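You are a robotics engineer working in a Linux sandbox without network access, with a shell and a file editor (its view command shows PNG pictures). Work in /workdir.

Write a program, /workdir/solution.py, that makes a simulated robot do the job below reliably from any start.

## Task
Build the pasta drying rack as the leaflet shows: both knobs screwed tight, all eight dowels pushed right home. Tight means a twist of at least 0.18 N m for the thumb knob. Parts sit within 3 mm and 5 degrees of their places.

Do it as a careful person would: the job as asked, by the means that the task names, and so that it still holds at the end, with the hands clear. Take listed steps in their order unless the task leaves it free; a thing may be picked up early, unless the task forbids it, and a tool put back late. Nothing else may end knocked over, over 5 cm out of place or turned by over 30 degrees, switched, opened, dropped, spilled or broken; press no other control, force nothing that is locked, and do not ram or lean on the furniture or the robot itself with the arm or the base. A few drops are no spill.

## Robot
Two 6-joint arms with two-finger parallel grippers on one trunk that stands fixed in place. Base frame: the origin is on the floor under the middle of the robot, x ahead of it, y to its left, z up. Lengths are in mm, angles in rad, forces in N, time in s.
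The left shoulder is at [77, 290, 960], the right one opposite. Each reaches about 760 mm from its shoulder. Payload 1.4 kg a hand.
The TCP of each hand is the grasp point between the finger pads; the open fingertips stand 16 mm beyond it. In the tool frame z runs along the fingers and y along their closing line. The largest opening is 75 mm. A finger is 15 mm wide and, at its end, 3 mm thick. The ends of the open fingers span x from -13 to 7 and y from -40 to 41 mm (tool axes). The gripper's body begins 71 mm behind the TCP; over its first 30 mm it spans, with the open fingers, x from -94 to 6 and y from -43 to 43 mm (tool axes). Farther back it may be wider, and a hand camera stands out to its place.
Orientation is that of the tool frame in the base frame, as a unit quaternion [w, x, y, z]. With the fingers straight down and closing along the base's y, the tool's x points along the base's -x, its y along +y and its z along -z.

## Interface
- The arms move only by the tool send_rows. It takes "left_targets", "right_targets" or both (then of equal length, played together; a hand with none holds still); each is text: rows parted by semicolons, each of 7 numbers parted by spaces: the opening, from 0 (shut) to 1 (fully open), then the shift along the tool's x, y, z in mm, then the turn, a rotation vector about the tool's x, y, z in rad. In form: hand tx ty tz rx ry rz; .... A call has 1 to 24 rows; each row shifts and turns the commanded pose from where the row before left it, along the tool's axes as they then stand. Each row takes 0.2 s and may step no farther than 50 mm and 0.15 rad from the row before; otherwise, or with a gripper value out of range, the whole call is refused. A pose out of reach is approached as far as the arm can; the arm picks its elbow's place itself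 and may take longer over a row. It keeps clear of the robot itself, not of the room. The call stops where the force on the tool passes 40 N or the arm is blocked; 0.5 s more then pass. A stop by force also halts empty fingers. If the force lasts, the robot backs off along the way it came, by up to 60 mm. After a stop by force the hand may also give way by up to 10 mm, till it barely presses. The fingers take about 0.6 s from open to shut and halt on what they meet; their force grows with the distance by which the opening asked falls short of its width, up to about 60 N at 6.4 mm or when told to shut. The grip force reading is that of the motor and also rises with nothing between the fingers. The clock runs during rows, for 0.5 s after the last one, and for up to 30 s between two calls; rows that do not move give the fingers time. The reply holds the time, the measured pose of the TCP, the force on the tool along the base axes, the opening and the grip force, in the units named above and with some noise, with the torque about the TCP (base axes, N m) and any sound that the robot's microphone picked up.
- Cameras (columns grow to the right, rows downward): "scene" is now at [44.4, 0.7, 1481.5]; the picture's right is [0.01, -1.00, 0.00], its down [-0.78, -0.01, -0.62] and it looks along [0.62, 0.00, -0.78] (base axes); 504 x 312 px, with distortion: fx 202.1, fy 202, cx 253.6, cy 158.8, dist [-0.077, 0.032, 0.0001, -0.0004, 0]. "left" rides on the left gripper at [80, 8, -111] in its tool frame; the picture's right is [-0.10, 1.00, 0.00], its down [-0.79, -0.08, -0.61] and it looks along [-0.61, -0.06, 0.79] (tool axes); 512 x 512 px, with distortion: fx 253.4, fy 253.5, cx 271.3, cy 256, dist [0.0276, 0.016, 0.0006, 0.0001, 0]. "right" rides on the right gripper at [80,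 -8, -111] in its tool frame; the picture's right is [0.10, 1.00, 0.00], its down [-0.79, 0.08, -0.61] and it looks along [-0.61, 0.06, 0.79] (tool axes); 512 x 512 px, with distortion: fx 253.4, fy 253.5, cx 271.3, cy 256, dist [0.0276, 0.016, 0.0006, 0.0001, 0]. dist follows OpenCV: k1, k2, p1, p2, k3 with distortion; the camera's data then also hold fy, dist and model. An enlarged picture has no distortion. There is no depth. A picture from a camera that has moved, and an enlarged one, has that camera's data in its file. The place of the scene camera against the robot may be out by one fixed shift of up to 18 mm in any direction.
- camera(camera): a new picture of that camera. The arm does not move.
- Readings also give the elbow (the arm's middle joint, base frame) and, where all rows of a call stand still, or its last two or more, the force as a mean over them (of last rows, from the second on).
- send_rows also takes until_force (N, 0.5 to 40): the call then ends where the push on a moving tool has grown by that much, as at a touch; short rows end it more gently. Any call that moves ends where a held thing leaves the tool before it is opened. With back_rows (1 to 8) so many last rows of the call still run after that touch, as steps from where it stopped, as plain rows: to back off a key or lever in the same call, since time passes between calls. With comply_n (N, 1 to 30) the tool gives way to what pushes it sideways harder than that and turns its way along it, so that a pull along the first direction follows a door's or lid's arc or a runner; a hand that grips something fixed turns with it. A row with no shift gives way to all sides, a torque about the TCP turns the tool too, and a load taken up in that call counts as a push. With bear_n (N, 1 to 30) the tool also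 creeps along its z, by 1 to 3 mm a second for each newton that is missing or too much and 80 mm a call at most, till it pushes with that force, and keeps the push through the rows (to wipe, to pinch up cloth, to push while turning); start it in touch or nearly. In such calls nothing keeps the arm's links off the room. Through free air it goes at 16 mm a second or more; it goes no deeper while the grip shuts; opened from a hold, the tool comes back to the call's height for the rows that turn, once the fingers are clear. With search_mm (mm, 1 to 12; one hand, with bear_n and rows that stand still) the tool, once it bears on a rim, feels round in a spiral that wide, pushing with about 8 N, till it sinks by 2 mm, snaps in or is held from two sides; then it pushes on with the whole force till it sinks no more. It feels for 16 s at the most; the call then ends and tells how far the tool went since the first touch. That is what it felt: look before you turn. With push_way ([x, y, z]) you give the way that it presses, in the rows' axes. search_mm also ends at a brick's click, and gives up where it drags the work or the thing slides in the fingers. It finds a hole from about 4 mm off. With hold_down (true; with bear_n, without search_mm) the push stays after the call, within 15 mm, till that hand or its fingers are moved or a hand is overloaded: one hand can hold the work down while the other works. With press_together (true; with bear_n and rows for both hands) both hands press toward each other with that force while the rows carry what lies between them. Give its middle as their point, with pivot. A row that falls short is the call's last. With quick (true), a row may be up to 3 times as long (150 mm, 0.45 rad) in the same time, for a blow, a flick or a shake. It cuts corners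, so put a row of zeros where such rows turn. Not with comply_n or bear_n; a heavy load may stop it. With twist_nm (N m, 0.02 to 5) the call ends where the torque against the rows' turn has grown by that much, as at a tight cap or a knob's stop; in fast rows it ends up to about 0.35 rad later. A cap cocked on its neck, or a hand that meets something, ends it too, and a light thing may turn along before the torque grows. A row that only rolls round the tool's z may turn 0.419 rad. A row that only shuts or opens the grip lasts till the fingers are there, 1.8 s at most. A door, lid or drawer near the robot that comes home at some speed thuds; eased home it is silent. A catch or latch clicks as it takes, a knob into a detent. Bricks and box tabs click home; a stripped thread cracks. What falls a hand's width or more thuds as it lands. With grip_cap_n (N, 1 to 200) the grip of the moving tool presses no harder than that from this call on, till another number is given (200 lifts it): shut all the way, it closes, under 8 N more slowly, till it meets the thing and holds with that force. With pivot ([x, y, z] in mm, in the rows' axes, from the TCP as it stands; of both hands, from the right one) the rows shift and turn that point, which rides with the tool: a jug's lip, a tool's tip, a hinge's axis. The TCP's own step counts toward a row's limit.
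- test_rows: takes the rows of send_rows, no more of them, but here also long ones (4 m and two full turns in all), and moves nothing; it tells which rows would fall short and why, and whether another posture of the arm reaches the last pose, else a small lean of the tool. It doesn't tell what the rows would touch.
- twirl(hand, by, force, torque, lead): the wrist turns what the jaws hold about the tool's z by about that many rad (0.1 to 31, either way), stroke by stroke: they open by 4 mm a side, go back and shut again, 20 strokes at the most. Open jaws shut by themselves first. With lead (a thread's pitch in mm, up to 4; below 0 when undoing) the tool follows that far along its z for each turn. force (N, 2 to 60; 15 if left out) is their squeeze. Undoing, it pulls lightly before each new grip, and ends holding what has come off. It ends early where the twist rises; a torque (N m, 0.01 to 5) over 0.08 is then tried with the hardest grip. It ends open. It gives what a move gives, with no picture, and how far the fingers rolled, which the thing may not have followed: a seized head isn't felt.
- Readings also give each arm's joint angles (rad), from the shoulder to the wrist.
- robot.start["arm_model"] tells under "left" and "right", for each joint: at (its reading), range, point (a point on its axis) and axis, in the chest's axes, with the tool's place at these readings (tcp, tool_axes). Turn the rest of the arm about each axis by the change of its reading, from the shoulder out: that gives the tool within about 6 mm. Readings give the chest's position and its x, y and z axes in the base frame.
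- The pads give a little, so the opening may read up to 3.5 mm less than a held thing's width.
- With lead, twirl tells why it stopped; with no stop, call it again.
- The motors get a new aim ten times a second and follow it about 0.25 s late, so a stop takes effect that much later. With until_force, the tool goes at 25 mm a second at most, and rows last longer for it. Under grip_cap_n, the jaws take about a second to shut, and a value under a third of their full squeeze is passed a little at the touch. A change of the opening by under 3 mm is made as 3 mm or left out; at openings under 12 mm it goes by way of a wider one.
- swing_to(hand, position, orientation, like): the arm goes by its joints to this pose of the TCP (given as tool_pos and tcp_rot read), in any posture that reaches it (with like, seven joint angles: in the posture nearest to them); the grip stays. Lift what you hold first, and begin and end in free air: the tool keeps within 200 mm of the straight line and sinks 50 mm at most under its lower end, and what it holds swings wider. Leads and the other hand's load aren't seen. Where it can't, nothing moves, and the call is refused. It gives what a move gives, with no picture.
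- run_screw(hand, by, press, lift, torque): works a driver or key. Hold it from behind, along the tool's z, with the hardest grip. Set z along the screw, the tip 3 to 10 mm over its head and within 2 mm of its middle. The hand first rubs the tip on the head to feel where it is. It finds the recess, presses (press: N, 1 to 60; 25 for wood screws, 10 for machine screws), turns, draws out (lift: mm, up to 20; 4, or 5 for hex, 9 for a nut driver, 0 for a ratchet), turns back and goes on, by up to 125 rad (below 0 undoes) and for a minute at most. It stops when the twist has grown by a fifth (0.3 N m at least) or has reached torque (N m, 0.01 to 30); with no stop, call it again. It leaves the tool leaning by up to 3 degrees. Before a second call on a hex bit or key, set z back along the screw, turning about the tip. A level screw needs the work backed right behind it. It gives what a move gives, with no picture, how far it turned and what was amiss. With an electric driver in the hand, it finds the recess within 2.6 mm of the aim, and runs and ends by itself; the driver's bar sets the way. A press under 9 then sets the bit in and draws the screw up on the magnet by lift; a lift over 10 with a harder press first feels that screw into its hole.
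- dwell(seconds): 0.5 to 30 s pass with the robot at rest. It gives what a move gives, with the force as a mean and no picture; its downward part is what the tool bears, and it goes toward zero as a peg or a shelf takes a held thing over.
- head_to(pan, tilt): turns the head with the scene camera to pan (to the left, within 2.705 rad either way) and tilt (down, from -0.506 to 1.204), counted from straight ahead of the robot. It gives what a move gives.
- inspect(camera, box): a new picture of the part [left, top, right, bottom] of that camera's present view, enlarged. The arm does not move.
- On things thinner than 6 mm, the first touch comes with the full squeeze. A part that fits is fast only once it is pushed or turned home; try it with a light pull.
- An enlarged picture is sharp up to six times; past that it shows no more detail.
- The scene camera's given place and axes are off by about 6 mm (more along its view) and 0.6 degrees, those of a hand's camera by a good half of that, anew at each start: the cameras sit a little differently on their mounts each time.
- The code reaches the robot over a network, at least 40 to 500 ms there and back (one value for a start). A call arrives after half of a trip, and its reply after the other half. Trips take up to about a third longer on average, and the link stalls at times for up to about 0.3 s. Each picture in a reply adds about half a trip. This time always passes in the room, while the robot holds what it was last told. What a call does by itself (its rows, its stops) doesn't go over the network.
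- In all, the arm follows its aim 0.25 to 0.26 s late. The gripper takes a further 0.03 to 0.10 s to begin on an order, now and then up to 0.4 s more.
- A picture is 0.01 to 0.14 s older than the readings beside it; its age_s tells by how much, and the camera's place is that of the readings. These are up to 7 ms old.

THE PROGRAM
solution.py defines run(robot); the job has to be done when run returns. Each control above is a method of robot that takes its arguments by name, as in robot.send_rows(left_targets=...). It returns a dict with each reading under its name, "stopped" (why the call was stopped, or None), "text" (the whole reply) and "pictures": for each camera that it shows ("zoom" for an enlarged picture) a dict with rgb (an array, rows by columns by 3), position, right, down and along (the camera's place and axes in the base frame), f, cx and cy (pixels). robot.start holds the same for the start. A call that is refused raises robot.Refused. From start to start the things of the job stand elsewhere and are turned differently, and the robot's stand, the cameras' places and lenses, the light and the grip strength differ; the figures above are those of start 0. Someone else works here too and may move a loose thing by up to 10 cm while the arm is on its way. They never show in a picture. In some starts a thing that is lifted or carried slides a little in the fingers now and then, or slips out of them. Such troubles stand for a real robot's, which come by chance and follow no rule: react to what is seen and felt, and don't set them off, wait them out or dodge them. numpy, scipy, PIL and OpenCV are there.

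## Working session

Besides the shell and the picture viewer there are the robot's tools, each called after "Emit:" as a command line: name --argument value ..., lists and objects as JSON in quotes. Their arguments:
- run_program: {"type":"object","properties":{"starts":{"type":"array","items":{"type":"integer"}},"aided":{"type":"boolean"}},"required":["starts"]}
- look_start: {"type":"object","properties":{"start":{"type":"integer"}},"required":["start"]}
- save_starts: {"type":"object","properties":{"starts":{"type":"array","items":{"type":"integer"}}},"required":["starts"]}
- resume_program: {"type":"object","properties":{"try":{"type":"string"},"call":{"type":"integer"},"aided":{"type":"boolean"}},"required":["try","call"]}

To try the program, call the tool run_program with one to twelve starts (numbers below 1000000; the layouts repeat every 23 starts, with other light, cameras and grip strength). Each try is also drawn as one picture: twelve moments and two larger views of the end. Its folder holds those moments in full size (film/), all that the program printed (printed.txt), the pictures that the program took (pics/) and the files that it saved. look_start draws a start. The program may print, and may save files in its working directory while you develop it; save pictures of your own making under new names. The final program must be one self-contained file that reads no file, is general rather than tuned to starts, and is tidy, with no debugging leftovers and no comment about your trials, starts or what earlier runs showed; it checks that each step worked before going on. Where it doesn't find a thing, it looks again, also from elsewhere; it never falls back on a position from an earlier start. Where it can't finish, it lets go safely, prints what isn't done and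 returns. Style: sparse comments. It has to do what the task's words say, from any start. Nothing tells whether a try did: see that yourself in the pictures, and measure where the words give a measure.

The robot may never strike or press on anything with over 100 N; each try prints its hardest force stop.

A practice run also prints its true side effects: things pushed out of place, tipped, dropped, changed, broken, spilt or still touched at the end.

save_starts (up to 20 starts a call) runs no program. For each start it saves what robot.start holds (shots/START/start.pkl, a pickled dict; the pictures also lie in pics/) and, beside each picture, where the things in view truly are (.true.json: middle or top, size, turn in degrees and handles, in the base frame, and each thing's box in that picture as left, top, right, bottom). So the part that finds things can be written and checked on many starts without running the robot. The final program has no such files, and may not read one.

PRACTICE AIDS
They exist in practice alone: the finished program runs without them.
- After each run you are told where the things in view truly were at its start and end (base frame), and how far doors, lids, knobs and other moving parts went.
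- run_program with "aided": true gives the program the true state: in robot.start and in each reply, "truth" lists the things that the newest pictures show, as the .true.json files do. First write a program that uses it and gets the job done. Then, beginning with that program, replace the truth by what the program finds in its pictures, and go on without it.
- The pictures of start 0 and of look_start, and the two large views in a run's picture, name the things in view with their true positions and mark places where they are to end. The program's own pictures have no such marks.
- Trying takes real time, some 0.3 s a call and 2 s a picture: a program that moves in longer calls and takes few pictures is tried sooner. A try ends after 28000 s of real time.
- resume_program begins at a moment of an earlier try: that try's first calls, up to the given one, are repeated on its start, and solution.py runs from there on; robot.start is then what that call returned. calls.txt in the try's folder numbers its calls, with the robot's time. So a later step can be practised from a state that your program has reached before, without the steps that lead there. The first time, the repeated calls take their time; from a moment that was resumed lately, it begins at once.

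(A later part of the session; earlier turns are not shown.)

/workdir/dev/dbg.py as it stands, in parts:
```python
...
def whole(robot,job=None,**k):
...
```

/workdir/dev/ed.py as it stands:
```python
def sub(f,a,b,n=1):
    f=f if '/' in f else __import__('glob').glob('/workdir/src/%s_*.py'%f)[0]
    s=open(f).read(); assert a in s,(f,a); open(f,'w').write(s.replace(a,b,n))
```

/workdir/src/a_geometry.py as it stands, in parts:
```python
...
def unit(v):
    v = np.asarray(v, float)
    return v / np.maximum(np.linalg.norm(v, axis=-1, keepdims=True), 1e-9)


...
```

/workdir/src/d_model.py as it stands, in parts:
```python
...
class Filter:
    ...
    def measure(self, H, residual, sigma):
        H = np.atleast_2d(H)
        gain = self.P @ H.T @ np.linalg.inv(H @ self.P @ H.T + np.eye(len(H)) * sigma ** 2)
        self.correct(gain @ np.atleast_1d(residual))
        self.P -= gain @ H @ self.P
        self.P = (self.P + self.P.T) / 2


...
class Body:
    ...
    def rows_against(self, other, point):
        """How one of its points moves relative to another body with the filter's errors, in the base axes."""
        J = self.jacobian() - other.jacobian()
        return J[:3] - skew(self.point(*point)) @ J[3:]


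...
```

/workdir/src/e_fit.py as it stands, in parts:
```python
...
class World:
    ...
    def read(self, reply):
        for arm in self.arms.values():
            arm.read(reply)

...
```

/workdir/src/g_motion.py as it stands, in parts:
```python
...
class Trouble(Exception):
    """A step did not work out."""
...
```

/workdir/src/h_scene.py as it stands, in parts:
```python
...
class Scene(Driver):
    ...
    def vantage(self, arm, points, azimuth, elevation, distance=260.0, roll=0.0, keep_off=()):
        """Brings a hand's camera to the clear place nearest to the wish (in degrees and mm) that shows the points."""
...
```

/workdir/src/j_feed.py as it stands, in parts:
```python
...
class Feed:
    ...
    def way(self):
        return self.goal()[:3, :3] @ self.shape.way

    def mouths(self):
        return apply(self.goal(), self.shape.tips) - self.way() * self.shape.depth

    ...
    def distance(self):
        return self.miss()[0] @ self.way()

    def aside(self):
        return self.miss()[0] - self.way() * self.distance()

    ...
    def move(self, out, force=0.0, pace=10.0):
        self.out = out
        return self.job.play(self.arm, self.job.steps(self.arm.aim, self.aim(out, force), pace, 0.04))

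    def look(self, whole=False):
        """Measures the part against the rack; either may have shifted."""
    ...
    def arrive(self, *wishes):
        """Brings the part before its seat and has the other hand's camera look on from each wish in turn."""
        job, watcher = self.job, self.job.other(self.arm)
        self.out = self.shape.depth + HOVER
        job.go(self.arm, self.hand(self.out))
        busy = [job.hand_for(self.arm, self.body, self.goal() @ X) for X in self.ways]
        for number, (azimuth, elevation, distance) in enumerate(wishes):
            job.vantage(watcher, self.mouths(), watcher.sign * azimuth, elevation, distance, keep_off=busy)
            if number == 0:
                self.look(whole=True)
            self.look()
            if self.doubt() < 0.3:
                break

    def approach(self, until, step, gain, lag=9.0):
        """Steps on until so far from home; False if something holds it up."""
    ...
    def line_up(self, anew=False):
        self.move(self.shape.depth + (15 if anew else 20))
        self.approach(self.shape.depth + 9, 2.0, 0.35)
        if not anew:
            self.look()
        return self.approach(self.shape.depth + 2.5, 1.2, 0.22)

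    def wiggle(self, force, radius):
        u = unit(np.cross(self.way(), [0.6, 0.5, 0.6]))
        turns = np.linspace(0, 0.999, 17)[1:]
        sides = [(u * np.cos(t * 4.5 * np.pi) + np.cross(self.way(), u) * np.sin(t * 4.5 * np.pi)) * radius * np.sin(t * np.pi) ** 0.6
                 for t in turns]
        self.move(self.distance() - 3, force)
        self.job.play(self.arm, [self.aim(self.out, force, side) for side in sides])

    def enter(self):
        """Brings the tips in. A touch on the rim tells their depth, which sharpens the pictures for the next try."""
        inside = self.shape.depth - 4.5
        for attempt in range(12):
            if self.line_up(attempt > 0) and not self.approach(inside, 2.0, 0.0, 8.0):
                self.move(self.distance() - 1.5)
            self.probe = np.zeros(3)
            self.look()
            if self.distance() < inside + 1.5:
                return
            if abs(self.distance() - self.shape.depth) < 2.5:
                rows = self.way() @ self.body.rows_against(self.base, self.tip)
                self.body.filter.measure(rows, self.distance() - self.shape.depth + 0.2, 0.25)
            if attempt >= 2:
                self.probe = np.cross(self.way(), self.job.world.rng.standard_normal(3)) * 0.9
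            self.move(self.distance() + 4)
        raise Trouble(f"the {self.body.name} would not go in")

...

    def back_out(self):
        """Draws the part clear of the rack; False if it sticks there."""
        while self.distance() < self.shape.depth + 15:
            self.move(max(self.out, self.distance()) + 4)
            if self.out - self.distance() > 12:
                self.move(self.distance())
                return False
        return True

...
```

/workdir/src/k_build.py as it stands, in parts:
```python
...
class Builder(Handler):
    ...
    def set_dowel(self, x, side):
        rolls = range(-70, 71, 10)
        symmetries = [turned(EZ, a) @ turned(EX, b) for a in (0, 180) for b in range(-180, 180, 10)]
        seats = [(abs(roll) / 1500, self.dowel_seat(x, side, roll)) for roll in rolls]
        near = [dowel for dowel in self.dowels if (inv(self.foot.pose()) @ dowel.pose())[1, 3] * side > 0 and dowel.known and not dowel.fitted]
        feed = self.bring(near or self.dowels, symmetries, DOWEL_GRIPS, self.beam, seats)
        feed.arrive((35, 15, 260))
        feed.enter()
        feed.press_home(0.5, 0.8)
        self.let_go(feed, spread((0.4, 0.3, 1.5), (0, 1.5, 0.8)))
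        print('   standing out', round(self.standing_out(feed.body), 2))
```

```bash
cd /workdir; cat > /tmp/e.py <<'EOF'
from ed import sub
s=open('/workdir/src/j_feed.py').read()
a=s.index('    def enter(self):'); b=s.index('    def back_out(self):')
s=s[:a]+'''    def feel_in(self, drags):
        """Sets the tips on the rim and draws them lightly across it; once they sink they are no longer steered."""
        depth, free, stuck = self.shape.depth, self.trim.copy(), 0
        self.approach(depth - 5, 2.0, 0.0, 6.5)
        while self.distance() > depth - 5 and drags > 0 and stuck < 4:
            if self.distance() < depth - 1.1:
                stuck += 1
                self.trim[:3] = 0.5 * (self.trim[:3] + free[:3] - self.aside())
                self.move(self.distance() - 4, 0.4 * stuck)
            else:
                drags -= 1
                self.trim[:3] += 0.6 * self.aside()
                self.move(self.distance() - 2.5, 0.5)
        self.trim[:3] = free[:3] - self.aside()
        self.move(self.distance() - 1.5)
        return free

    def enter(self, drags=7):
        """Brings the tips in. A touch on the rim tells their depth, which sharpens the pictures for the next try."""
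        depth = self.shape.depth
        for attempt in range(10):
            self.line_up(attempt > 0)
            free = self.feel_in(drags)
            self.probe = np.zeros(3)
            self.look()
            if self.distance() < depth - 3:
                return
            if abs(self.distance() - depth) < 1.0:
                rows = self.way() @ self.body.rows_against(self.base, self.tip)
                self.body.filter.measure(rows, self.distance() - depth + 0.2, 0.25)
            if self.distance() < depth - 1.1:
                self.probe = -self.aside()
            elif attempt >= 1:
                u = unit(np.cross(self.way(), [0.6, 0.5, 0.6]))
                self.probe = rot(self.way() * 2.4 * attempt) @ u * (0.7 + 0.1 * attempt)
            self.move(self.distance() + 4)
            self.trim = free
        raise Trouble(f"the {self.body.name} would not go in")

    def press_home(self, force, within):
        for _ in range(4):
            self.approach(0.0, 3.0, 0.0, 6.0)
            self.move(self.distance() - 2, force)
            self.move(self.distance() - 1.5)
            self.look()
            if self.distance() < within:
                return
            self.trim[:3] = -self.aside() + 0.5 * (self.trim[:3] + self.aside())
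            self.wiggle(force, 2.5)
        raise Trouble(f"the {self.body.name} would not go home")

'''+s[b:]
open('/workdir/src/j_feed.py','w').write(s)
sub('k','''        feed.arrive((35, 15, 260))
        feed.enter()
        feed.press_home(0.5, 0.8)''','''        feed.arrive()
        feed.enter(0)
        feed.press_home(0.5, 1.5)''')
sub('j','''        for number, (azimuth, elevation, distance) in enumerate(wishes):
            job.vantage(watcher, self.mouths(), watcher.sign * azimuth, elevation, distance, keep_off=busy)
            if number == 0:''','''        for number, wish in enumerate(wishes or [None]):
            if wish:
                job.vantage(watcher, self.mouths(), watcher.sign * wish[0], *wish[1:], keep_off=busy)
            if number == 0:''')
EOF
cd dev; python3 - < /tmp/e.py && cd .. && cat > solution.py <<'EOF'
import sys; sys.path.insert(0,'/workdir/dev')
from dbg import *
def run(robot):
    whole(robot)
EOF
cd dev; timeout 550 python3 mock.py 0 7 12 14 2>&1 | tail -30
```

```text
== 0 foot [495.   1. 762.] 2 calls 612 rows 2532 7s
   turned 54
   swing left 29.999999999999996 -18.0 -75.0
   turned 66
   swing left 40.0 6.0 -90.0
== 7 foot [420.  28. 762.] 0 calls 592 rows 2497 7s
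   turned 66
   swing left 45.0 18.0 -78.0
   turned 66
   swing right 40.0 99.0 3.0
== 12 foot [417.  11. 762.] 0 calls 594 rows 2505 7s
   turned 66
   swing left 45.0 14.999999999999998 -81.0
   turned 66
   swing left 45.0 0.0 -96.0
== 14 foot [416.  -6. 762.] 0 calls 594 rows 2509 8s
   turned 66
   swing right 45.0 81.0 -14.999999999999998
   turned 66
   swing right 45.0 96.0 0.0
```

Emit:
run_program --starts '[1,2,4,5,7,12]' --aided true

```text
start 1: the program ran to its end; ended at 1523 s after 1179 calls; force stops 0; side effects: pasta dowel is still touched; picture: runs/044_start1/film.png
truly, at the start (base frame, mm): pasta rack foot middle [526.0, 108.0, 762.0], turned -90.0 degrees; pasta rack post middle [606.0, -22.0, 864.0], turned -90.0 degrees; pasta rack post middle [606.0, -102.0, 864.0], turned -90.0 degrees; pasta rack beam middle [525.0, 263.0, 767.0], turned -90.0 degrees; drying dowel middle [390.0, 408.0, 766.0], turned -180.0 degrees; drying dowel middle [430.0, 408.0, 766.0], turned -180.0 degrees; drying dowel middle [470.0, 408.0, 766.0], turned -180.0 degrees; drying dowel middle [510.0, 408.0, 766.0], turned -180.0 degrees; drying dowel middle [391.0, -192.0, 766.0], turned -180.0 degrees; drying dowel middle [431.0, -192.0, 766.0], turned -180.0 degrees; drying dowel middle [471.0, -192.0, 766.0], turned -180.0 degrees; drying dowel middle [511.0, -192.0, 766.0], turned -180.0 degrees; thumb knob middle [542.0, -51.0, 760.0], turned -103.0 degrees; thumb knob middle [386.0, 14.0, 760.0], turned -91.0 degrees; yellow t-shirt middle [610.0, -447.0, 772.0], its own corners (two of the hem, then the upper outer ends) [[615.0, -526.0, 741.0], [606.0, -454.0, 741.0], [709.0, -398.0, 741.0], [534.0, -502.0, 741.0]], the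 middle of its top edge [633.0, -363.0, 745.0], 20% lying open
truly, at the end (base frame, mm): pasta rack foot middle [459.0, 123.0, 762.0], turned -93.0 degrees; pasta rack post middle [559.0, 119.0, 866.0], turned -94.0 degrees; pasta rack post middle [360.0, 128.0, 866.0], turned -94.0 degrees; pasta rack beam middle [460.0, 123.0, 957.0], turned -92.0 degrees; drying dowel middle [525.0, 198.0, 954.0], turned 176.0 degrees; drying dowel middle [485.0, 200.0, 954.0], turned 171.0 degrees; drying dowel middle [443.0, 201.0, 954.0], turned 171.0 degrees; drying dowel middle [399.0, 203.0, 954.0], turned 173.0 degrees; drying dowel middle [522.0, 43.0, 955.0], turned 5.0 degrees; drying dowel middle [476.0, 37.0, 953.0], turned 3.0 degrees; drying dowel middle [432.0, 7.0, 959.0], turned -4.0 degrees; drying dowel middle [511.0, -192.0, 766.0], turned -180.0 degrees; thumb knob middle [360.0, 128.0, 980.0], turned 161.0 degrees; thumb knob middle [559.0, 119.0, 980.0], turned 101.0 degrees; blue work board middle [506.0, 108.0, 754.0], turned -90.0 degrees
TROUBLE the dowel would not go home
TROUBLE the beam is not where it should be
TROUBLE the beam is not where it should be
TROUBLE the beam is not where it should be
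TROUBLE the beam is not where it should be
TROUBLE the beam is not where it should be
Traceback (most recent call last):

start 2: the program ran to its end; ended at 1736 s after 1309 calls; force stops 0; side effects: none; picture: runs/044_start2/film.png
truly, at the start (base frame, mm): pasta rack foot middle [517.0, 82.0, 762.0], turned -89.0 degrees; pasta rack post middle [599.0, -47.0, 864.0], turned -89.0 degrees; pasta rack post middle [600.0, -127.0, 864.0], turned -89.0 degrees; pasta rack beam middle [475.0, 221.0, 767.0], turned 103.0 degrees; drying dowel middle [377.0, 380.0, 766.0], turned -179.0 degrees; drying dowel middle [417.0, 380.0, 766.0], turned -179.0 degrees; drying dowel middle [457.0, 381.0, 766.0], turned -179.0 degrees; drying dowel middle [497.0, 382.0, 766.0], turned -179.0 degrees; drying dowel middle [387.0, -220.0, 766.0], turned -179.0 degrees; drying dowel middle [427.0, -220.0, 766.0], turned -179.0 degrees; drying dowel middle [467.0, -219.0, 766.0], turned -179.0 degrees; drying dowel middle [507.0, -218.0, 766.0], turned -179.0 degrees; thumb knob middle [531.0, -36.0, 760.0], turned -146.0 degrees; thumb knob middle [349.0, -90.0, 760.0], turned -6.0 degrees; blue work board middle [497.0, 82.0, 754.0], turned -89.0 degrees; yellow t-shirt middle [610.0, -497.0, 772.0], its own corners (two of the hem, then the upper outer ends) [[615.0, -576.0, 741.0], [606.0, -504.0, 741.0], [709.0, -448.0, 741.0], [534.0, -552.0, 741.0]], the middle of its top edge [633.0, -413.0, 745.0], 20% lying open
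truly, at the end (base frame, mm): pasta rack foot middle [451.0, 74.0, 762.0], turned -90.0 degrees; pasta rack post middle [551.0, 74.0, 866.0], turned -92.0 degrees; pasta rack post middle [351.0, 74.0, 866.0], turned -92.0 degrees; pasta rack beam middle [451.0, 74.0, 957.0], turned 90.0 degrees; drying dowel middle [513.0, 152.0, 954.0], turned 179.0 degrees; drying dowel middle [474.0, 152.0, 954.0], turned 173.0 degrees; drying dowel middle [429.0, 152.0, 954.0], turned 175.0 degrees; drying dowel middle [387.0, 152.0, 954.0], turned 175.0 degrees; drying dowel middle [432.0, -6.0, 954.0], turned 90.0 degrees; drying dowel middle [388.0, -3.0, 955.0], turned 9.0 degrees; drying dowel middle [513.0, -4.0, 954.0], turned 5.0 degrees; drying dowel middle [470.0, -3.0, 954.0], turned 0.0 degrees; thumb knob middle [351.0, 74.0, 980.0], turned 94.0 degrees; thumb knob middle [551.0, 74.0, 980.0], turned -147.0 degrees; yellow t-shirt middle [610.0, -497.0, 772.0], its own corners (two of the hem, then the upper outer ends) [[615.0, -576.0, 741.0], [606.0, -504.0, 741.0], [709.0, -448.0, 741.0], [534.0, -552.0, 741.0]], the middle of its top edge [633.0, -413.0, 745.0], 20% lying open; checked towel middle [625.0, 620.0, 764.0], its own corners [[522.0, 706.0, 745.0], [599.0, 626.0, 741.0], [743.0, 628.0, 741.0], [659.0, 512.0, 742.0]], 16% lying open
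TROUBLE the dowel would not go home
TROUBLE the dowel would not go home
TROUBLE the dowel is not where it was
FINISHED call 1309 t 1735.7

start 4: the program ran to its end; ended at 1218 s after 882 calls; force stops 0; side effects: pasta dowel on the floor; picture: runs/044_start4/film.png
truly, at the start (base frame, mm): pasta rack foot middle [519.0, 50.0, 762.0], turned -82.0 degrees; pasta rack post middle [645.0, -110.0, 864.0], turned -91.0 degrees; pasta rack post middle [644.0, -190.0, 864.0], turned -91.0 degrees; pasta rack beam middle [569.0, 176.0, 767.0], turned -91.0 degrees; drying dowel middle [436.0, 323.0, 766.0], turned 179.0 degrees; drying dowel middle [476.0, 322.0, 766.0], turned 179.0 degrees; drying dowel middle [516.0, 321.0, 766.0], turned 179.0 degrees; drying dowel middle [556.0, 321.0, 766.0], turned 179.0 degrees; drying dowel middle [428.0, -277.0, 766.0], turned 179.0 degrees; drying dowel middle [468.0, -278.0, 766.0], turned 179.0 degrees; drying dowel middle [508.0, -278.0, 766.0], turned 179.0 degrees; drying dowel middle [548.0, -279.0, 766.0], turned 179.0 degrees; thumb knob middle [570.0, -139.0, 760.0], turned -84.0 degrees; thumb knob middle [447.0, -125.0, 760.0], turned 82.0 degrees
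truly, at the end (base frame, mm): pasta rack foot middle [327.0, 449.0, 750.0], turned -27.0 degrees; pasta rack post middle [376.0, 530.0, 871.0], turned -28.0 degrees; pasta rack post middle [287.0, 351.0, 861.0], turned -27.0 degrees; pasta rack beam middle [337.0, 432.0, 957.0], turned -26.0 degrees; drying dowel middle [442.0, 434.0, 6.0], turned -121.0 degrees; drying dowel middle [477.0, 363.0, 766.0], turned -92.0 degrees; drying dowel middle [517.0, 367.0, 766.0], turned 174.0 degrees; drying dowel middle [556.0, 359.0, 765.0], turned -92.0 degrees; drying dowel middle [428.0, -277.0, 766.0], turned 179.0 degrees; drying dowel middle [468.0, -278.0, 766.0], turned 179.0 degrees; drying dowel middle [508.0, -278.0, 766.0], turned 179.0 degrees; drying dowel middle [548.0, -279.0, 766.0], turned 179.0 degrees; thumb knob middle [294.0, 342.0, 975.0], turned -155.0 degrees; thumb knob middle [382.0, 520.0, 985.0], turned 13.0 degrees; checked towel middle [675.0, 570.0, 764.0], its own corners [[572.0, 656.0, 745.0], [649.0, 576.0, 741.0], [793.0, 578.0, 741.0], [709.0, 462.0, 742.0]], 16% lying open
TROUBLE the dowel would not go home
TROUBLE the beam is not where it should be
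TROUBLE the left arm did not arrive: None
TROUBLE the left arm did not arrive: None
TROUBLE the beam is not where it should be
TROUBLE the dowel has left its place
Traceback (most recent call last):

start 5: the program ran to its end; ended at 1601 s after 1083 calls; force stops 0; side effects: none; picture: runs/044_start5/film.png
truly, at the start (base frame, mm): pasta rack foot middle [458.0, 6.0, 762.0], turned -90.0 degrees; pasta rack post middle [537.0, -125.0, 864.0], turned -90.0 degrees; pasta rack post middle [536.0, -205.0, 864.0], turned -90.0 degrees; pasta rack beam middle [328.0, 109.0, 767.0], turned 91.0 degrees; drying dowel middle [326.0, 307.0, 766.0], turned 180.0 degrees; drying dowel middle [366.0, 307.0, 766.0], turned 180.0 degrees; drying dowel middle [406.0, 306.0, 766.0], turned 180.0 degrees; drying dowel middle [446.0, 306.0, 766.0], turned 180.0 degrees; drying dowel middle [321.0, -293.0, 766.0], turned 180.0 degrees; drying dowel middle [361.0, -293.0, 766.0], turned 180.0 degrees; drying dowel middle [401.0, -294.0, 766.0], turned 180.0 degrees; drying dowel middle [441.0, -294.0, 766.0], turned 180.0 degrees; thumb knob middle [485.0, -128.0, 760.0], turned -44.0 degrees; thumb knob middle [351.0, -100.0, 760.0], turned -19.0 degrees; blue work board middle [438.0, 6.0, 754.0], turned -90.0 degrees
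truly, at the end (base frame, mm): pasta rack foot middle [423.0, 6.0, 762.0], turned -91.0 degrees; pasta rack post middle [323.0, 8.0, 866.0], turned -3.0 degrees; pasta rack post middle [523.0, 5.0, 866.0], turned -93.0 degrees; pasta rack beam middle [423.0, 6.0, 957.0], turned 89.0 degrees; drying dowel middle [489.0, 83.0, 955.0], turned 172.0 degrees; drying dowel middle [445.0, 83.0, 955.0], turned 174.0 degrees; drying dowel middle [402.0, 84.0, 954.0], turned 174.0 degrees; drying dowel middle [362.0, 85.0, 955.0], turned 91.0 degrees; drying dowel middle [482.0, -72.0, 955.0], turned 2.0 degrees; drying dowel middle [443.0, -71.0, 955.0], turned 87.0 degrees; drying dowel middle [401.0, -70.0, 955.0], turned 92.0 degrees; drying dowel middle [358.0, -70.0, 955.0], turned 166.0 degrees; thumb knob middle [323.0, 8.0, 980.0], turned -147.0 degrees; thumb knob middle [522.0, 5.0, 980.0], turned 157.0 degrees; yellow t-shirt middle [560.0, -547.0, 772.0], its own corners (two of the hem, then the upper outer ends) [[565.0, -626.0, 741.0], [556.0, -554.0, 741.0], [659.0, -498.0, 741.0], [484.0, -602.0, 741.0]], the middle of its top edge [583.0, -463.0, 745.0], 20% lying open; checked towel middle [575.0, 570.0, 764.0], its own corners [[472.0, 656.0, 745.0], [549.0, 576.0, 741.0], [693.0, 578.0, 741.0], [609.0, 462.0, 742.0]], 16% lying open
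TROUBLE the post is not where it was
FINISHED call 1083 t 1601.1

start 7: the program ran to its end; ended at 1355 s after 875 calls; force stops 0; side effects: pasta dowel is still touched; pasta dowel is still touched; picture: runs/044_start7/film.png
truly, at the start (base frame, mm): pasta rack foot middle [460.0, 38.0, 762.0], turned -90.0 degrees; pasta rack post middle [541.0, -91.0, 864.0], turned -90.0 degrees; pasta rack post middle [541.0, -171.0, 864.0], turned -90.0 degrees; pasta rack beam middle [459.0, 193.0, 767.0], turned -90.0 degrees; drying dowel middle [323.0, 337.0, 766.0], turned -180.0 degrees; drying dowel middle [363.0, 338.0, 766.0], turned -180.0 degrees; drying dowel middle [403.0, 338.0, 766.0], turned -180.0 degrees; drying dowel middle [443.0, 338.0, 766.0], turned -180.0 degrees; drying dowel middle [327.0, -263.0, 766.0], turned -180.0 degrees; drying dowel middle [367.0, -262.0, 766.0], turned -180.0 degrees; drying dowel middle [407.0, -262.0, 766.0], turned -180.0 degrees; drying dowel middle [447.0, -262.0, 766.0], turned -180.0 degrees; thumb knob middle [445.0, -124.0, 760.0], turned 164.0 degrees; thumb knob middle [303.0, -111.0, 760.0], turned -24.0 degrees; blue work board middle [440.0, 38.0, 754.0], turned -90.0 degrees
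truly, at the end (base frame, mm): pasta rack foot middle [432.0, 44.0, 762.0], turned -110.0 degrees; pasta rack post middle [337.0, 75.0, 866.0], turned -20.0 degrees; pasta rack post middle [525.0, 8.0, 866.0], turned -111.0 degrees; pasta rack beam middle [430.0, 40.0, 957.0], turned -109.0 degrees; drying dowel middle [486.0, 171.0, 758.0], turned 175.0 degrees; drying dowel middle [519.0, 90.0, 956.0], turned 156.0 degrees; drying dowel middle [532.0, 162.0, 948.0], turned 148.0 degrees; drying dowel middle [443.0, 338.0, 766.0], turned -180.0 degrees; drying dowel middle [327.0, -263.0, 766.0], turned -180.0 degrees; drying dowel middle [367.0, -263.0, 766.0], turned -180.0 degrees; drying dowel middle [407.0, -262.0, 766.0], turned -180.0 degrees; drying dowel middle [447.0, -262.0, 766.0], turned -180.0 degrees; thumb knob middle [337.0, 73.0, 981.0], turned 49.0 degrees; thumb knob middle [524.0, 6.0, 981.0], turned 168.0 degrees; pasta rack leaflet middle [753.0, 162.0, 873.0], turned -97.0 degrees; blue work board middle [440.0, 38.0, 754.0], turned -90.0 degrees
TROUBLE the dowel has left its place
TROUBLE the dowel has left its place
TROUBLE the beam is not where it should be
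TROUBLE the dowel would not go in
TROUBLE the beam is not where it should be
TROUBLE the beam is not where it should be
Traceback (most recent call last):

start 12: the program ran to its end; ended at 1541 s after 1099 calls; force stops 0; side effects: none; picture: runs/044_start12/film.png
truly, at the start (base frame, mm): pasta rack foot middle [457.0, 21.0, 762.0], turned -91.0 degrees; pasta rack post middle [535.0, -111.0, 864.0], turned -91.0 degrees; pasta rack post middle [533.0, -191.0, 864.0], turned -91.0 degrees; pasta rack beam middle [471.0, 144.0, 767.0], turned -83.0 degrees; drying dowel middle [328.0, 323.0, 766.0], turned 179.0 degrees; drying dowel middle [368.0, 322.0, 766.0], turned 179.0 degrees; drying dowel middle [408.0, 322.0, 766.0], turned 179.0 degrees; drying dowel middle [448.0, 321.0, 766.0], turned 179.0 degrees; drying dowel middle [316.0, -277.0, 766.0], turned 179.0 degrees; drying dowel middle [356.0, -278.0, 766.0], turned 179.0 degrees; drying dowel middle [396.0, -278.0, 766.0], turned 179.0 degrees; drying dowel middle [436.0, -279.0, 766.0], turned 179.0 degrees; thumb knob middle [460.0, -145.0, 760.0], turned -4.0 degrees; thumb knob middle [352.0, -130.0, 760.0], turned -178.0 degrees; blue work board middle [437.0, 21.0, 754.0], turned -91.0 degrees
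truly, at the end (base frame, mm): pasta rack foot middle [412.0, 11.0, 762.0], turned -92.0 degrees; pasta rack post middle [312.0, 14.0, 866.0], turned -4.0 degrees; pasta rack post middle [512.0, 8.0, 866.0], turned -93.0 degrees; pasta rack beam middle [412.0, 11.0, 957.0], turned -92.0 degrees; drying dowel middle [479.0, 86.0, 954.0], turned 172.0 degrees; drying dowel middle [433.0, 88.0, 954.0], turned 175.0 degrees; drying dowel middle [393.0, 89.0, 954.0], turned 173.0 degrees; drying dowel middle [351.0, 90.0, 954.0], turned 173.0 degrees; drying dowel middle [346.0, -66.0, 955.0], turned 9.0 degrees; drying dowel middle [474.0, -69.0, 955.0], turned 91.0 degrees; drying dowel middle [431.0, -67.0, 955.0], turned 86.0 degrees; drying dowel middle [390.0, -66.0, 955.0], turned 91.0 degrees; thumb knob middle [312.0, 14.0, 980.0], turned -96.0 degrees; thumb knob middle [512.0, 8.0, 980.0], turned -6.0 degrees; yellow t-shirt middle [560.0, -547.0, 772.0], its own corners (two of the hem, then the upper outer ends) [[565.0, -626.0, 741.0], [556.0, -554.0, 741.0], [659.0, -498.0, 741.0], [484.0, -602.0, 741.0]], the middle of its top edge [583.0, -463.0, 745.0], 20% lying open; checked towel middle [575.0, 570.0, 764.0], its own corners [[472.0, 656.0, 745.0], [549.0, 576.0, 741.0], [693.0, 578.0, 741.0], [609.0, 462.0, 742.0]], 16% lying open
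  [177] STOPPED stopped in row 6 (left hand): the held thing left the tool; the commanded pose is now the measured one
TROUBLE the beam slipped out of the fingers
TROUBLE the dowel is not where it was
TROUBLE the dowel is not where it was
TROUBLE the dowel is not where it was
FINISHED call 1099 t 1540.8
```

View /workdir/runs/044_start5/film.png

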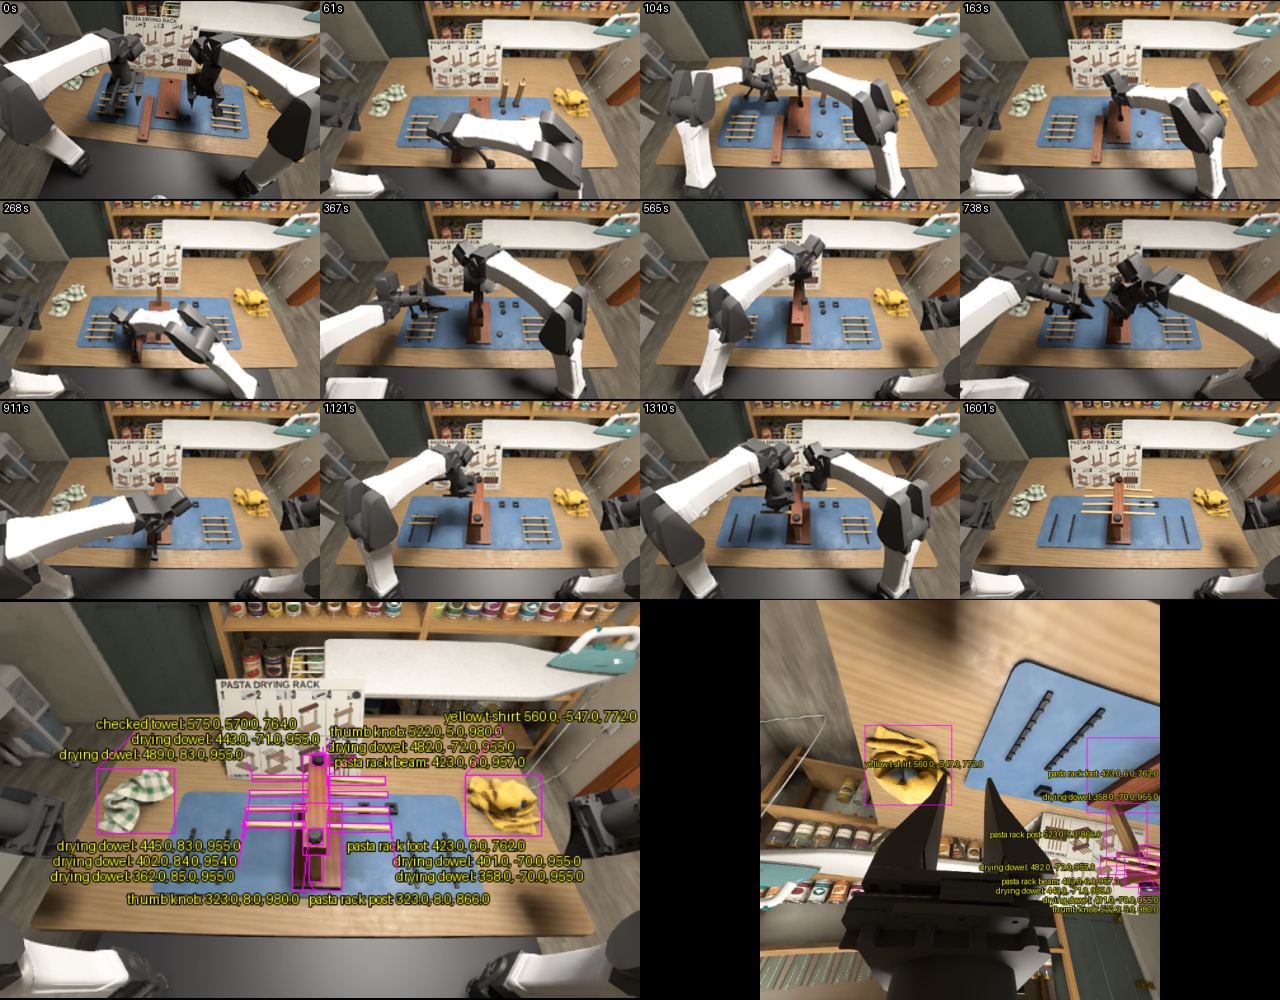

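```bash
cd /workdir/runs; for s in 1 2 4 5 7 12; do echo == $s; grep "STEP\|TROUBLE\|   at \|standing\|FINISHED" 044_start$s/log.txt | cut -c1-150; done
```

```text
== 1
STEP set_post [] call 41 t 68 real 56
   standing out post 0.14
STEP set_post [] call 110 t 142 real 118
   standing out post -0.21
STEP set_beam [] call 170 t 207 real 168
   standing out beam 0.94
STEP set_knob [] call 242 t 271 real 232
STEP set_knob [] call 395 t 573 real 476
STEP set_dowel [63.0, 1] call 549 t 860 real 733
   standing out 0.9
STEP set_dowel [21.0, 1] call 680 t 984 real 841
   standing out -1.19
STEP set_dowel [-21.0, 1] call 763 t 1071 real 927
   standing out -1.67
STEP set_dowel [-63.0, 1] call 891 t 1198 real 1064
   standing out 0.49
STEP set_dowel [63.0, -1] call 942 t 1257 real 1124
   standing out 2.05
STEP set_dowel [21.0, -1] call 995 t 1307 real 1180
   at press_home:161 < set_dowel:269 < step:88 call 1111
TROUBLE the dowel would not go home
STEP recover [] call 1111 t 1424 real 1309
STEP set_dowel [-21.0, -1] call 1127 t 1443 real 1323
   at look:71 < look:117 < arrive:84 < set_dowel:267 < step:88 call 1139
TROUBLE the beam is not where it should be
STEP recover [] call 1139 t 1458 real 1337
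STEP set_dowel [-21.0, -1] call 1144 t 1467 real 1344
   at look:71 < look:117 < arrive:84 < set_dowel:267 < step:88 call 1149
TROUBLE the beam is not where it should be
STEP recover [] call 1149 t 1474 real 1353
STEP set_dowel [-21.0, -1] call 1154 t 1483 real 1359
   at look:71 < look:117 < arrive:84 < set_dowel:267 < step:88 call 1159
TROUBLE the beam is not where it should be
STEP recover [] call 1159 t 1490 real 1369
STEP set_dowel [-21.0, -1] call 1164 t 1498 real 1376
   at look:71 < look:117 < arrive:84 < set_dowel:267 < step:88 call 1169
TROUBLE the beam is not where it should be
STEP recover [] call 1169 t 1505 real 1384
STEP set_dowel [-21.0, -1] call 1174 t 1513 real 1391
   at look:71 < look:117 < arrive:84 < set_dowel:267 < step:88 call 1179
TROUBLE the beam is not where it should be
    job.build(); print('FINISHED call',job.count,'t',job.reply['clock'])
== 2
STEP set_post [] call 41 t 72 real 52
   standing out post 0.06
STEP set_post [] call 112 t 156 real 117
   standing out post 0.25
STEP set_beam [] call 172 t 218 real 169
   standing out beam 0.74
STEP set_knob [] call 254 t 304 real 253
STEP set_knob [] call 420 t 622 real 507
STEP set_dowel [63.0, 1] call 582 t 928 real 770
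   standing out 0.69
STEP set_dowel [21.0, 1] call 632 t 983 real 817
   standing out -0.23
STEP set_dowel [-21.0, 1] call 683 t 1044 real 871
   standing out -0.43
STEP set_dowel [-63.0, 1] call 735 t 1105 real 926
   standing out -1.51
STEP set_dowel [63.0, -1] call 786 t 1167 real 982
   standing out 2.09
STEP set_dowel [21.0, -1] call 842 t 1222 real 1043
   standing out 0.61
STEP set_dowel [-21.0, -1] call 896 t 1278 real 1102
   at press_home:161 < set_dowel:269 < step:88 call 1135
TROUBLE the dowel would not go home
STEP recover [] call 1135 t 1525 real 1356
STEP set_dowel [-21.0, -1] call 1150 t 1542 real 1371
   at press_home:161 < set_dowel:269 < step:88 call 1233
TROUBLE the dowel would not go home
STEP recover [] call 1233 t 1642 real 1465
STEP set_dowel [-63.0, -1] call 1249 t 1659 real 1480
   at take:72 < bring:39 < set_dowel:266 < step:88 call 1252
TROUBLE the dowel is not where it was
STEP recover [] call 1252 t 1665 real 1483
STEP set_dowel [-63.0, -1] call 1257 t 1671 real 1488
   standing out -0.29
FINISHED call 1309 t 1735.7
== 4
STEP set_post [] call 41 t 68 real 50
   standing out post 0.14
STEP set_post [] call 108 t 143 real 108
   standing out post 0.26
STEP set_beam [] call 171 t 207 real 161
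   standing out beam 0.55
STEP set_knob [] call 291 t 322 real 271
STEP set_knob [] call 469 t 644 real 522
STEP set_dowel [63.0, 1] call 625 t 926 real 767
   at press_home:161 < set_dowel:269 < step:88 call 722
TROUBLE the dowel would not go home
STEP recover [] call 722 t 1033 real 877
STEP set_dowel [63.0, 1] call 740 t 1053 real 905
   at look:71 < look:117 < arrive:83 < set_dowel:267 < step:88 call 744
TROUBLE the beam is not where it should be
STEP recover [] call 744 t 1061 real 916
STEP set_dowel [63.0, 1] call 759 t 1083 real 949
   at travel:222 < go:57 < arrive:77 < set_dowel:267 < step:88 call 761
TROUBLE the left arm did not arrive: None
STEP recover [] call 761 t 1086 real 951
STEP set_dowel [63.0, 1] call 777 t 1105 real 980
   at travel:222 < go:57 < arrive:77 < set_dowel:267 < step:88 call 779
TROUBLE the left arm did not arrive: None
STEP recover [] call 779 t 1108 real 983
STEP set_dowel [63.0, 1] call 795 t 1126 real 1007
   at look:71 < look:117 < arrive:83 < set_dowel:267 < step:88 call 798
TROUBLE the beam is not where it should be
STEP recover [] call 798 t 1129 real 1012
STEP set_dowel [63.0, 1] call 803 t 1134 real 1019
   at lose:68 < standing_out:62 < set_dowel:271 < step:88 call 882
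TROUBLE the dowel has left its place
    job.build(); print('FINISHED call',job.count,'t',job.reply['clock'])
    print('   standing out', round(self.standing_out(feed.body), 2))
  File "/workdir/src/k_build.py", line 62, in standing_out
== 5
STEP set_post [] call 41 t 76 real 62
   standing out post -0.16
STEP set_post [] call 113 t 169 real 129
   at take:72 < bring:39 < set_post:115 < step:88 call 116
TROUBLE the post is not where it was
STEP recover [] call 116 t 173 real 132
STEP set_post [] call 121 t 180 real 140
   standing out post -0.22
STEP set_beam [] call 178 t 252 real 195
   standing out beam 0.05
STEP set_knob [] call 276 t 367 real 302
STEP set_knob [] call 450 t 704 real 568
STEP set_dowel [63.0, 1] call 607 t 1016 real 833
   standing out -0.27
STEP set_dowel [21.0, 1] call 658 t 1075 real 885
   standing out 0.02
STEP set_dowel [-21.0, 1] call 708 t 1134 real 941
   standing out 0.02
STEP set_dowel [-63.0, 1] call 760 t 1201 real 998
   standing out -0.52
STEP set_dowel [63.0, -1] call 809 t 1260 real 1055
   standing out -3.01
STEP set_dowel [21.0, -1] call 887 t 1351 real 1152
   standing out 0.68
STEP set_dowel [-21.0, -1] call 944 t 1423 real 1219
   standing out -0.67
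STEP set_dowel [-63.0, -1] call 1021 t 1514 real 1298
   standing out -0.29
FINISHED call 1083 t 1601.1
== 7
STEP set_post [] call 41 t 77 real 64
   standing out post -0.02
STEP set_post [] call 110 t 166 real 128
   standing out post 0.99
STEP set_beam [] call 166 t 231 real 179
   standing out beam 0.28
STEP set_knob [] call 245 t 323 real 258
STEP set_knob [] call 408 t 651 real 517
STEP set_dowel [63.0, 1] call 568 t 968 real 782
   at lose:68 < standing_out:62 < set_dowel:271 < step:88 call 643
TROUBLE the dowel has left its place
STEP recover [] call 643 t 1056 real 856
STEP set_dowel [63.0, 1] call 650 t 1068 real 865
   at lose:68 < standing_out:62 < set_dowel:271 < step:88 call 698
TROUBLE the dowel has left its place
STEP recover [] call 698 t 1131 real 919
STEP set_dowel [63.0, 1] call 703 t 1138 real 926
   at look:71 < look:117 < enter:136 < set_dowel:268 < step:88 call 769
TROUBLE the beam is not where it should be
STEP recover [] call 769 t 1221 real 1026
STEP set_dowel [63.0, 1] call 778 t 1233 real 1041
   at enter:149 < set_dowel:268 < step:88 call 858
TROUBLE the dowel would not go in
STEP recover [] call 858 t 1325 real 1174
STEP set_dowel [63.0, 1] call 863 t 1330 real 1184
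   at look:71 < look:117 < arrive:83 < set_dowel:267 < step:88 call 866
TROUBLE the beam is not where it should be
STEP recover [] call 866 t 1338 real 1191
STEP set_dowel [63.0, 1] call 871 t 1345 real 1200
   at look:71 < look:117 < arrive:83 < set_dowel:267 < step:88 call 875
TROUBLE the beam is not where it should be
    job.build(); print('FINISHED call',job.count,'t',job.reply['clock'])
== 12
STEP set_post [] call 41 t 75 real 62
   standing out post -0.03
STEP set_post [] call 110 t 158 real 124
   standing out post 0.28
STEP set_beam [] call 169 t 223 real 177
   at mind_grips:148 < play:137 < line:181 < take:88 < bring:39 call 177
TROUBLE the beam slipped out of the fingers
STEP recover [] call 177 t 238 real 184
STEP set_beam [] call 185 t 249 real 194
   standing out beam 1.14
STEP set_knob [] call 258 t 329 real 262
STEP set_knob [] call 421 t 639 real 521
STEP set_dowel [63.0, 1] call 585 t 946 real 786
   standing out -0.26
STEP set_dowel [21.0, 1] call 640 t 1006 real 837
   standing out -0.46
STEP set_dowel [-21.0, 1] call 696 t 1070 real 900
   standing out 1.22
STEP set_dowel [-63.0, 1] call 753 t 1136 real 963
   standing out 0.77
STEP set_dowel [63.0, -1] call 811 t 1207 real 1034
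   standing out -1.23
STEP set_dowel [21.0, -1] call 887 t 1287 real 1126
   standing out -0.28
STEP set_dowel [-21.0, -1] call 943 t 1354 real 1193
   standing out -2.72
STEP set_dowel [-63.0, -1] call 1021 t 1437 real 1273
   at take:72 < bring:39 < set_dowel:266 < step:88 call 1024
TROUBLE the dowel is not where it was
STEP recover [] call 1024 t 1444 real 1277
STEP set_dowel [-63.0, -1] call 1031 t 1454 real 1283
   at take:72 < bring:39 < set_dowel:266 < step:88 call 1034
TROUBLE the dowel is not where it was
STEP recover [] call 1034 t 1459 real 1286
STEP set_dowel [-63.0, -1] call 1039 t 1465 real 1290
   at take:72 < bring:39 < set_dowel:266 < step:88 call 1042
TROUBLE the dowel is not where it was
STEP recover [] call 1042 t 1471 real 1294
STEP set_dowel [-63.0, -1] call 1047 t 1477 real 1299
   standing out -1.33
FINISHED call 1099 t 1540.8
```

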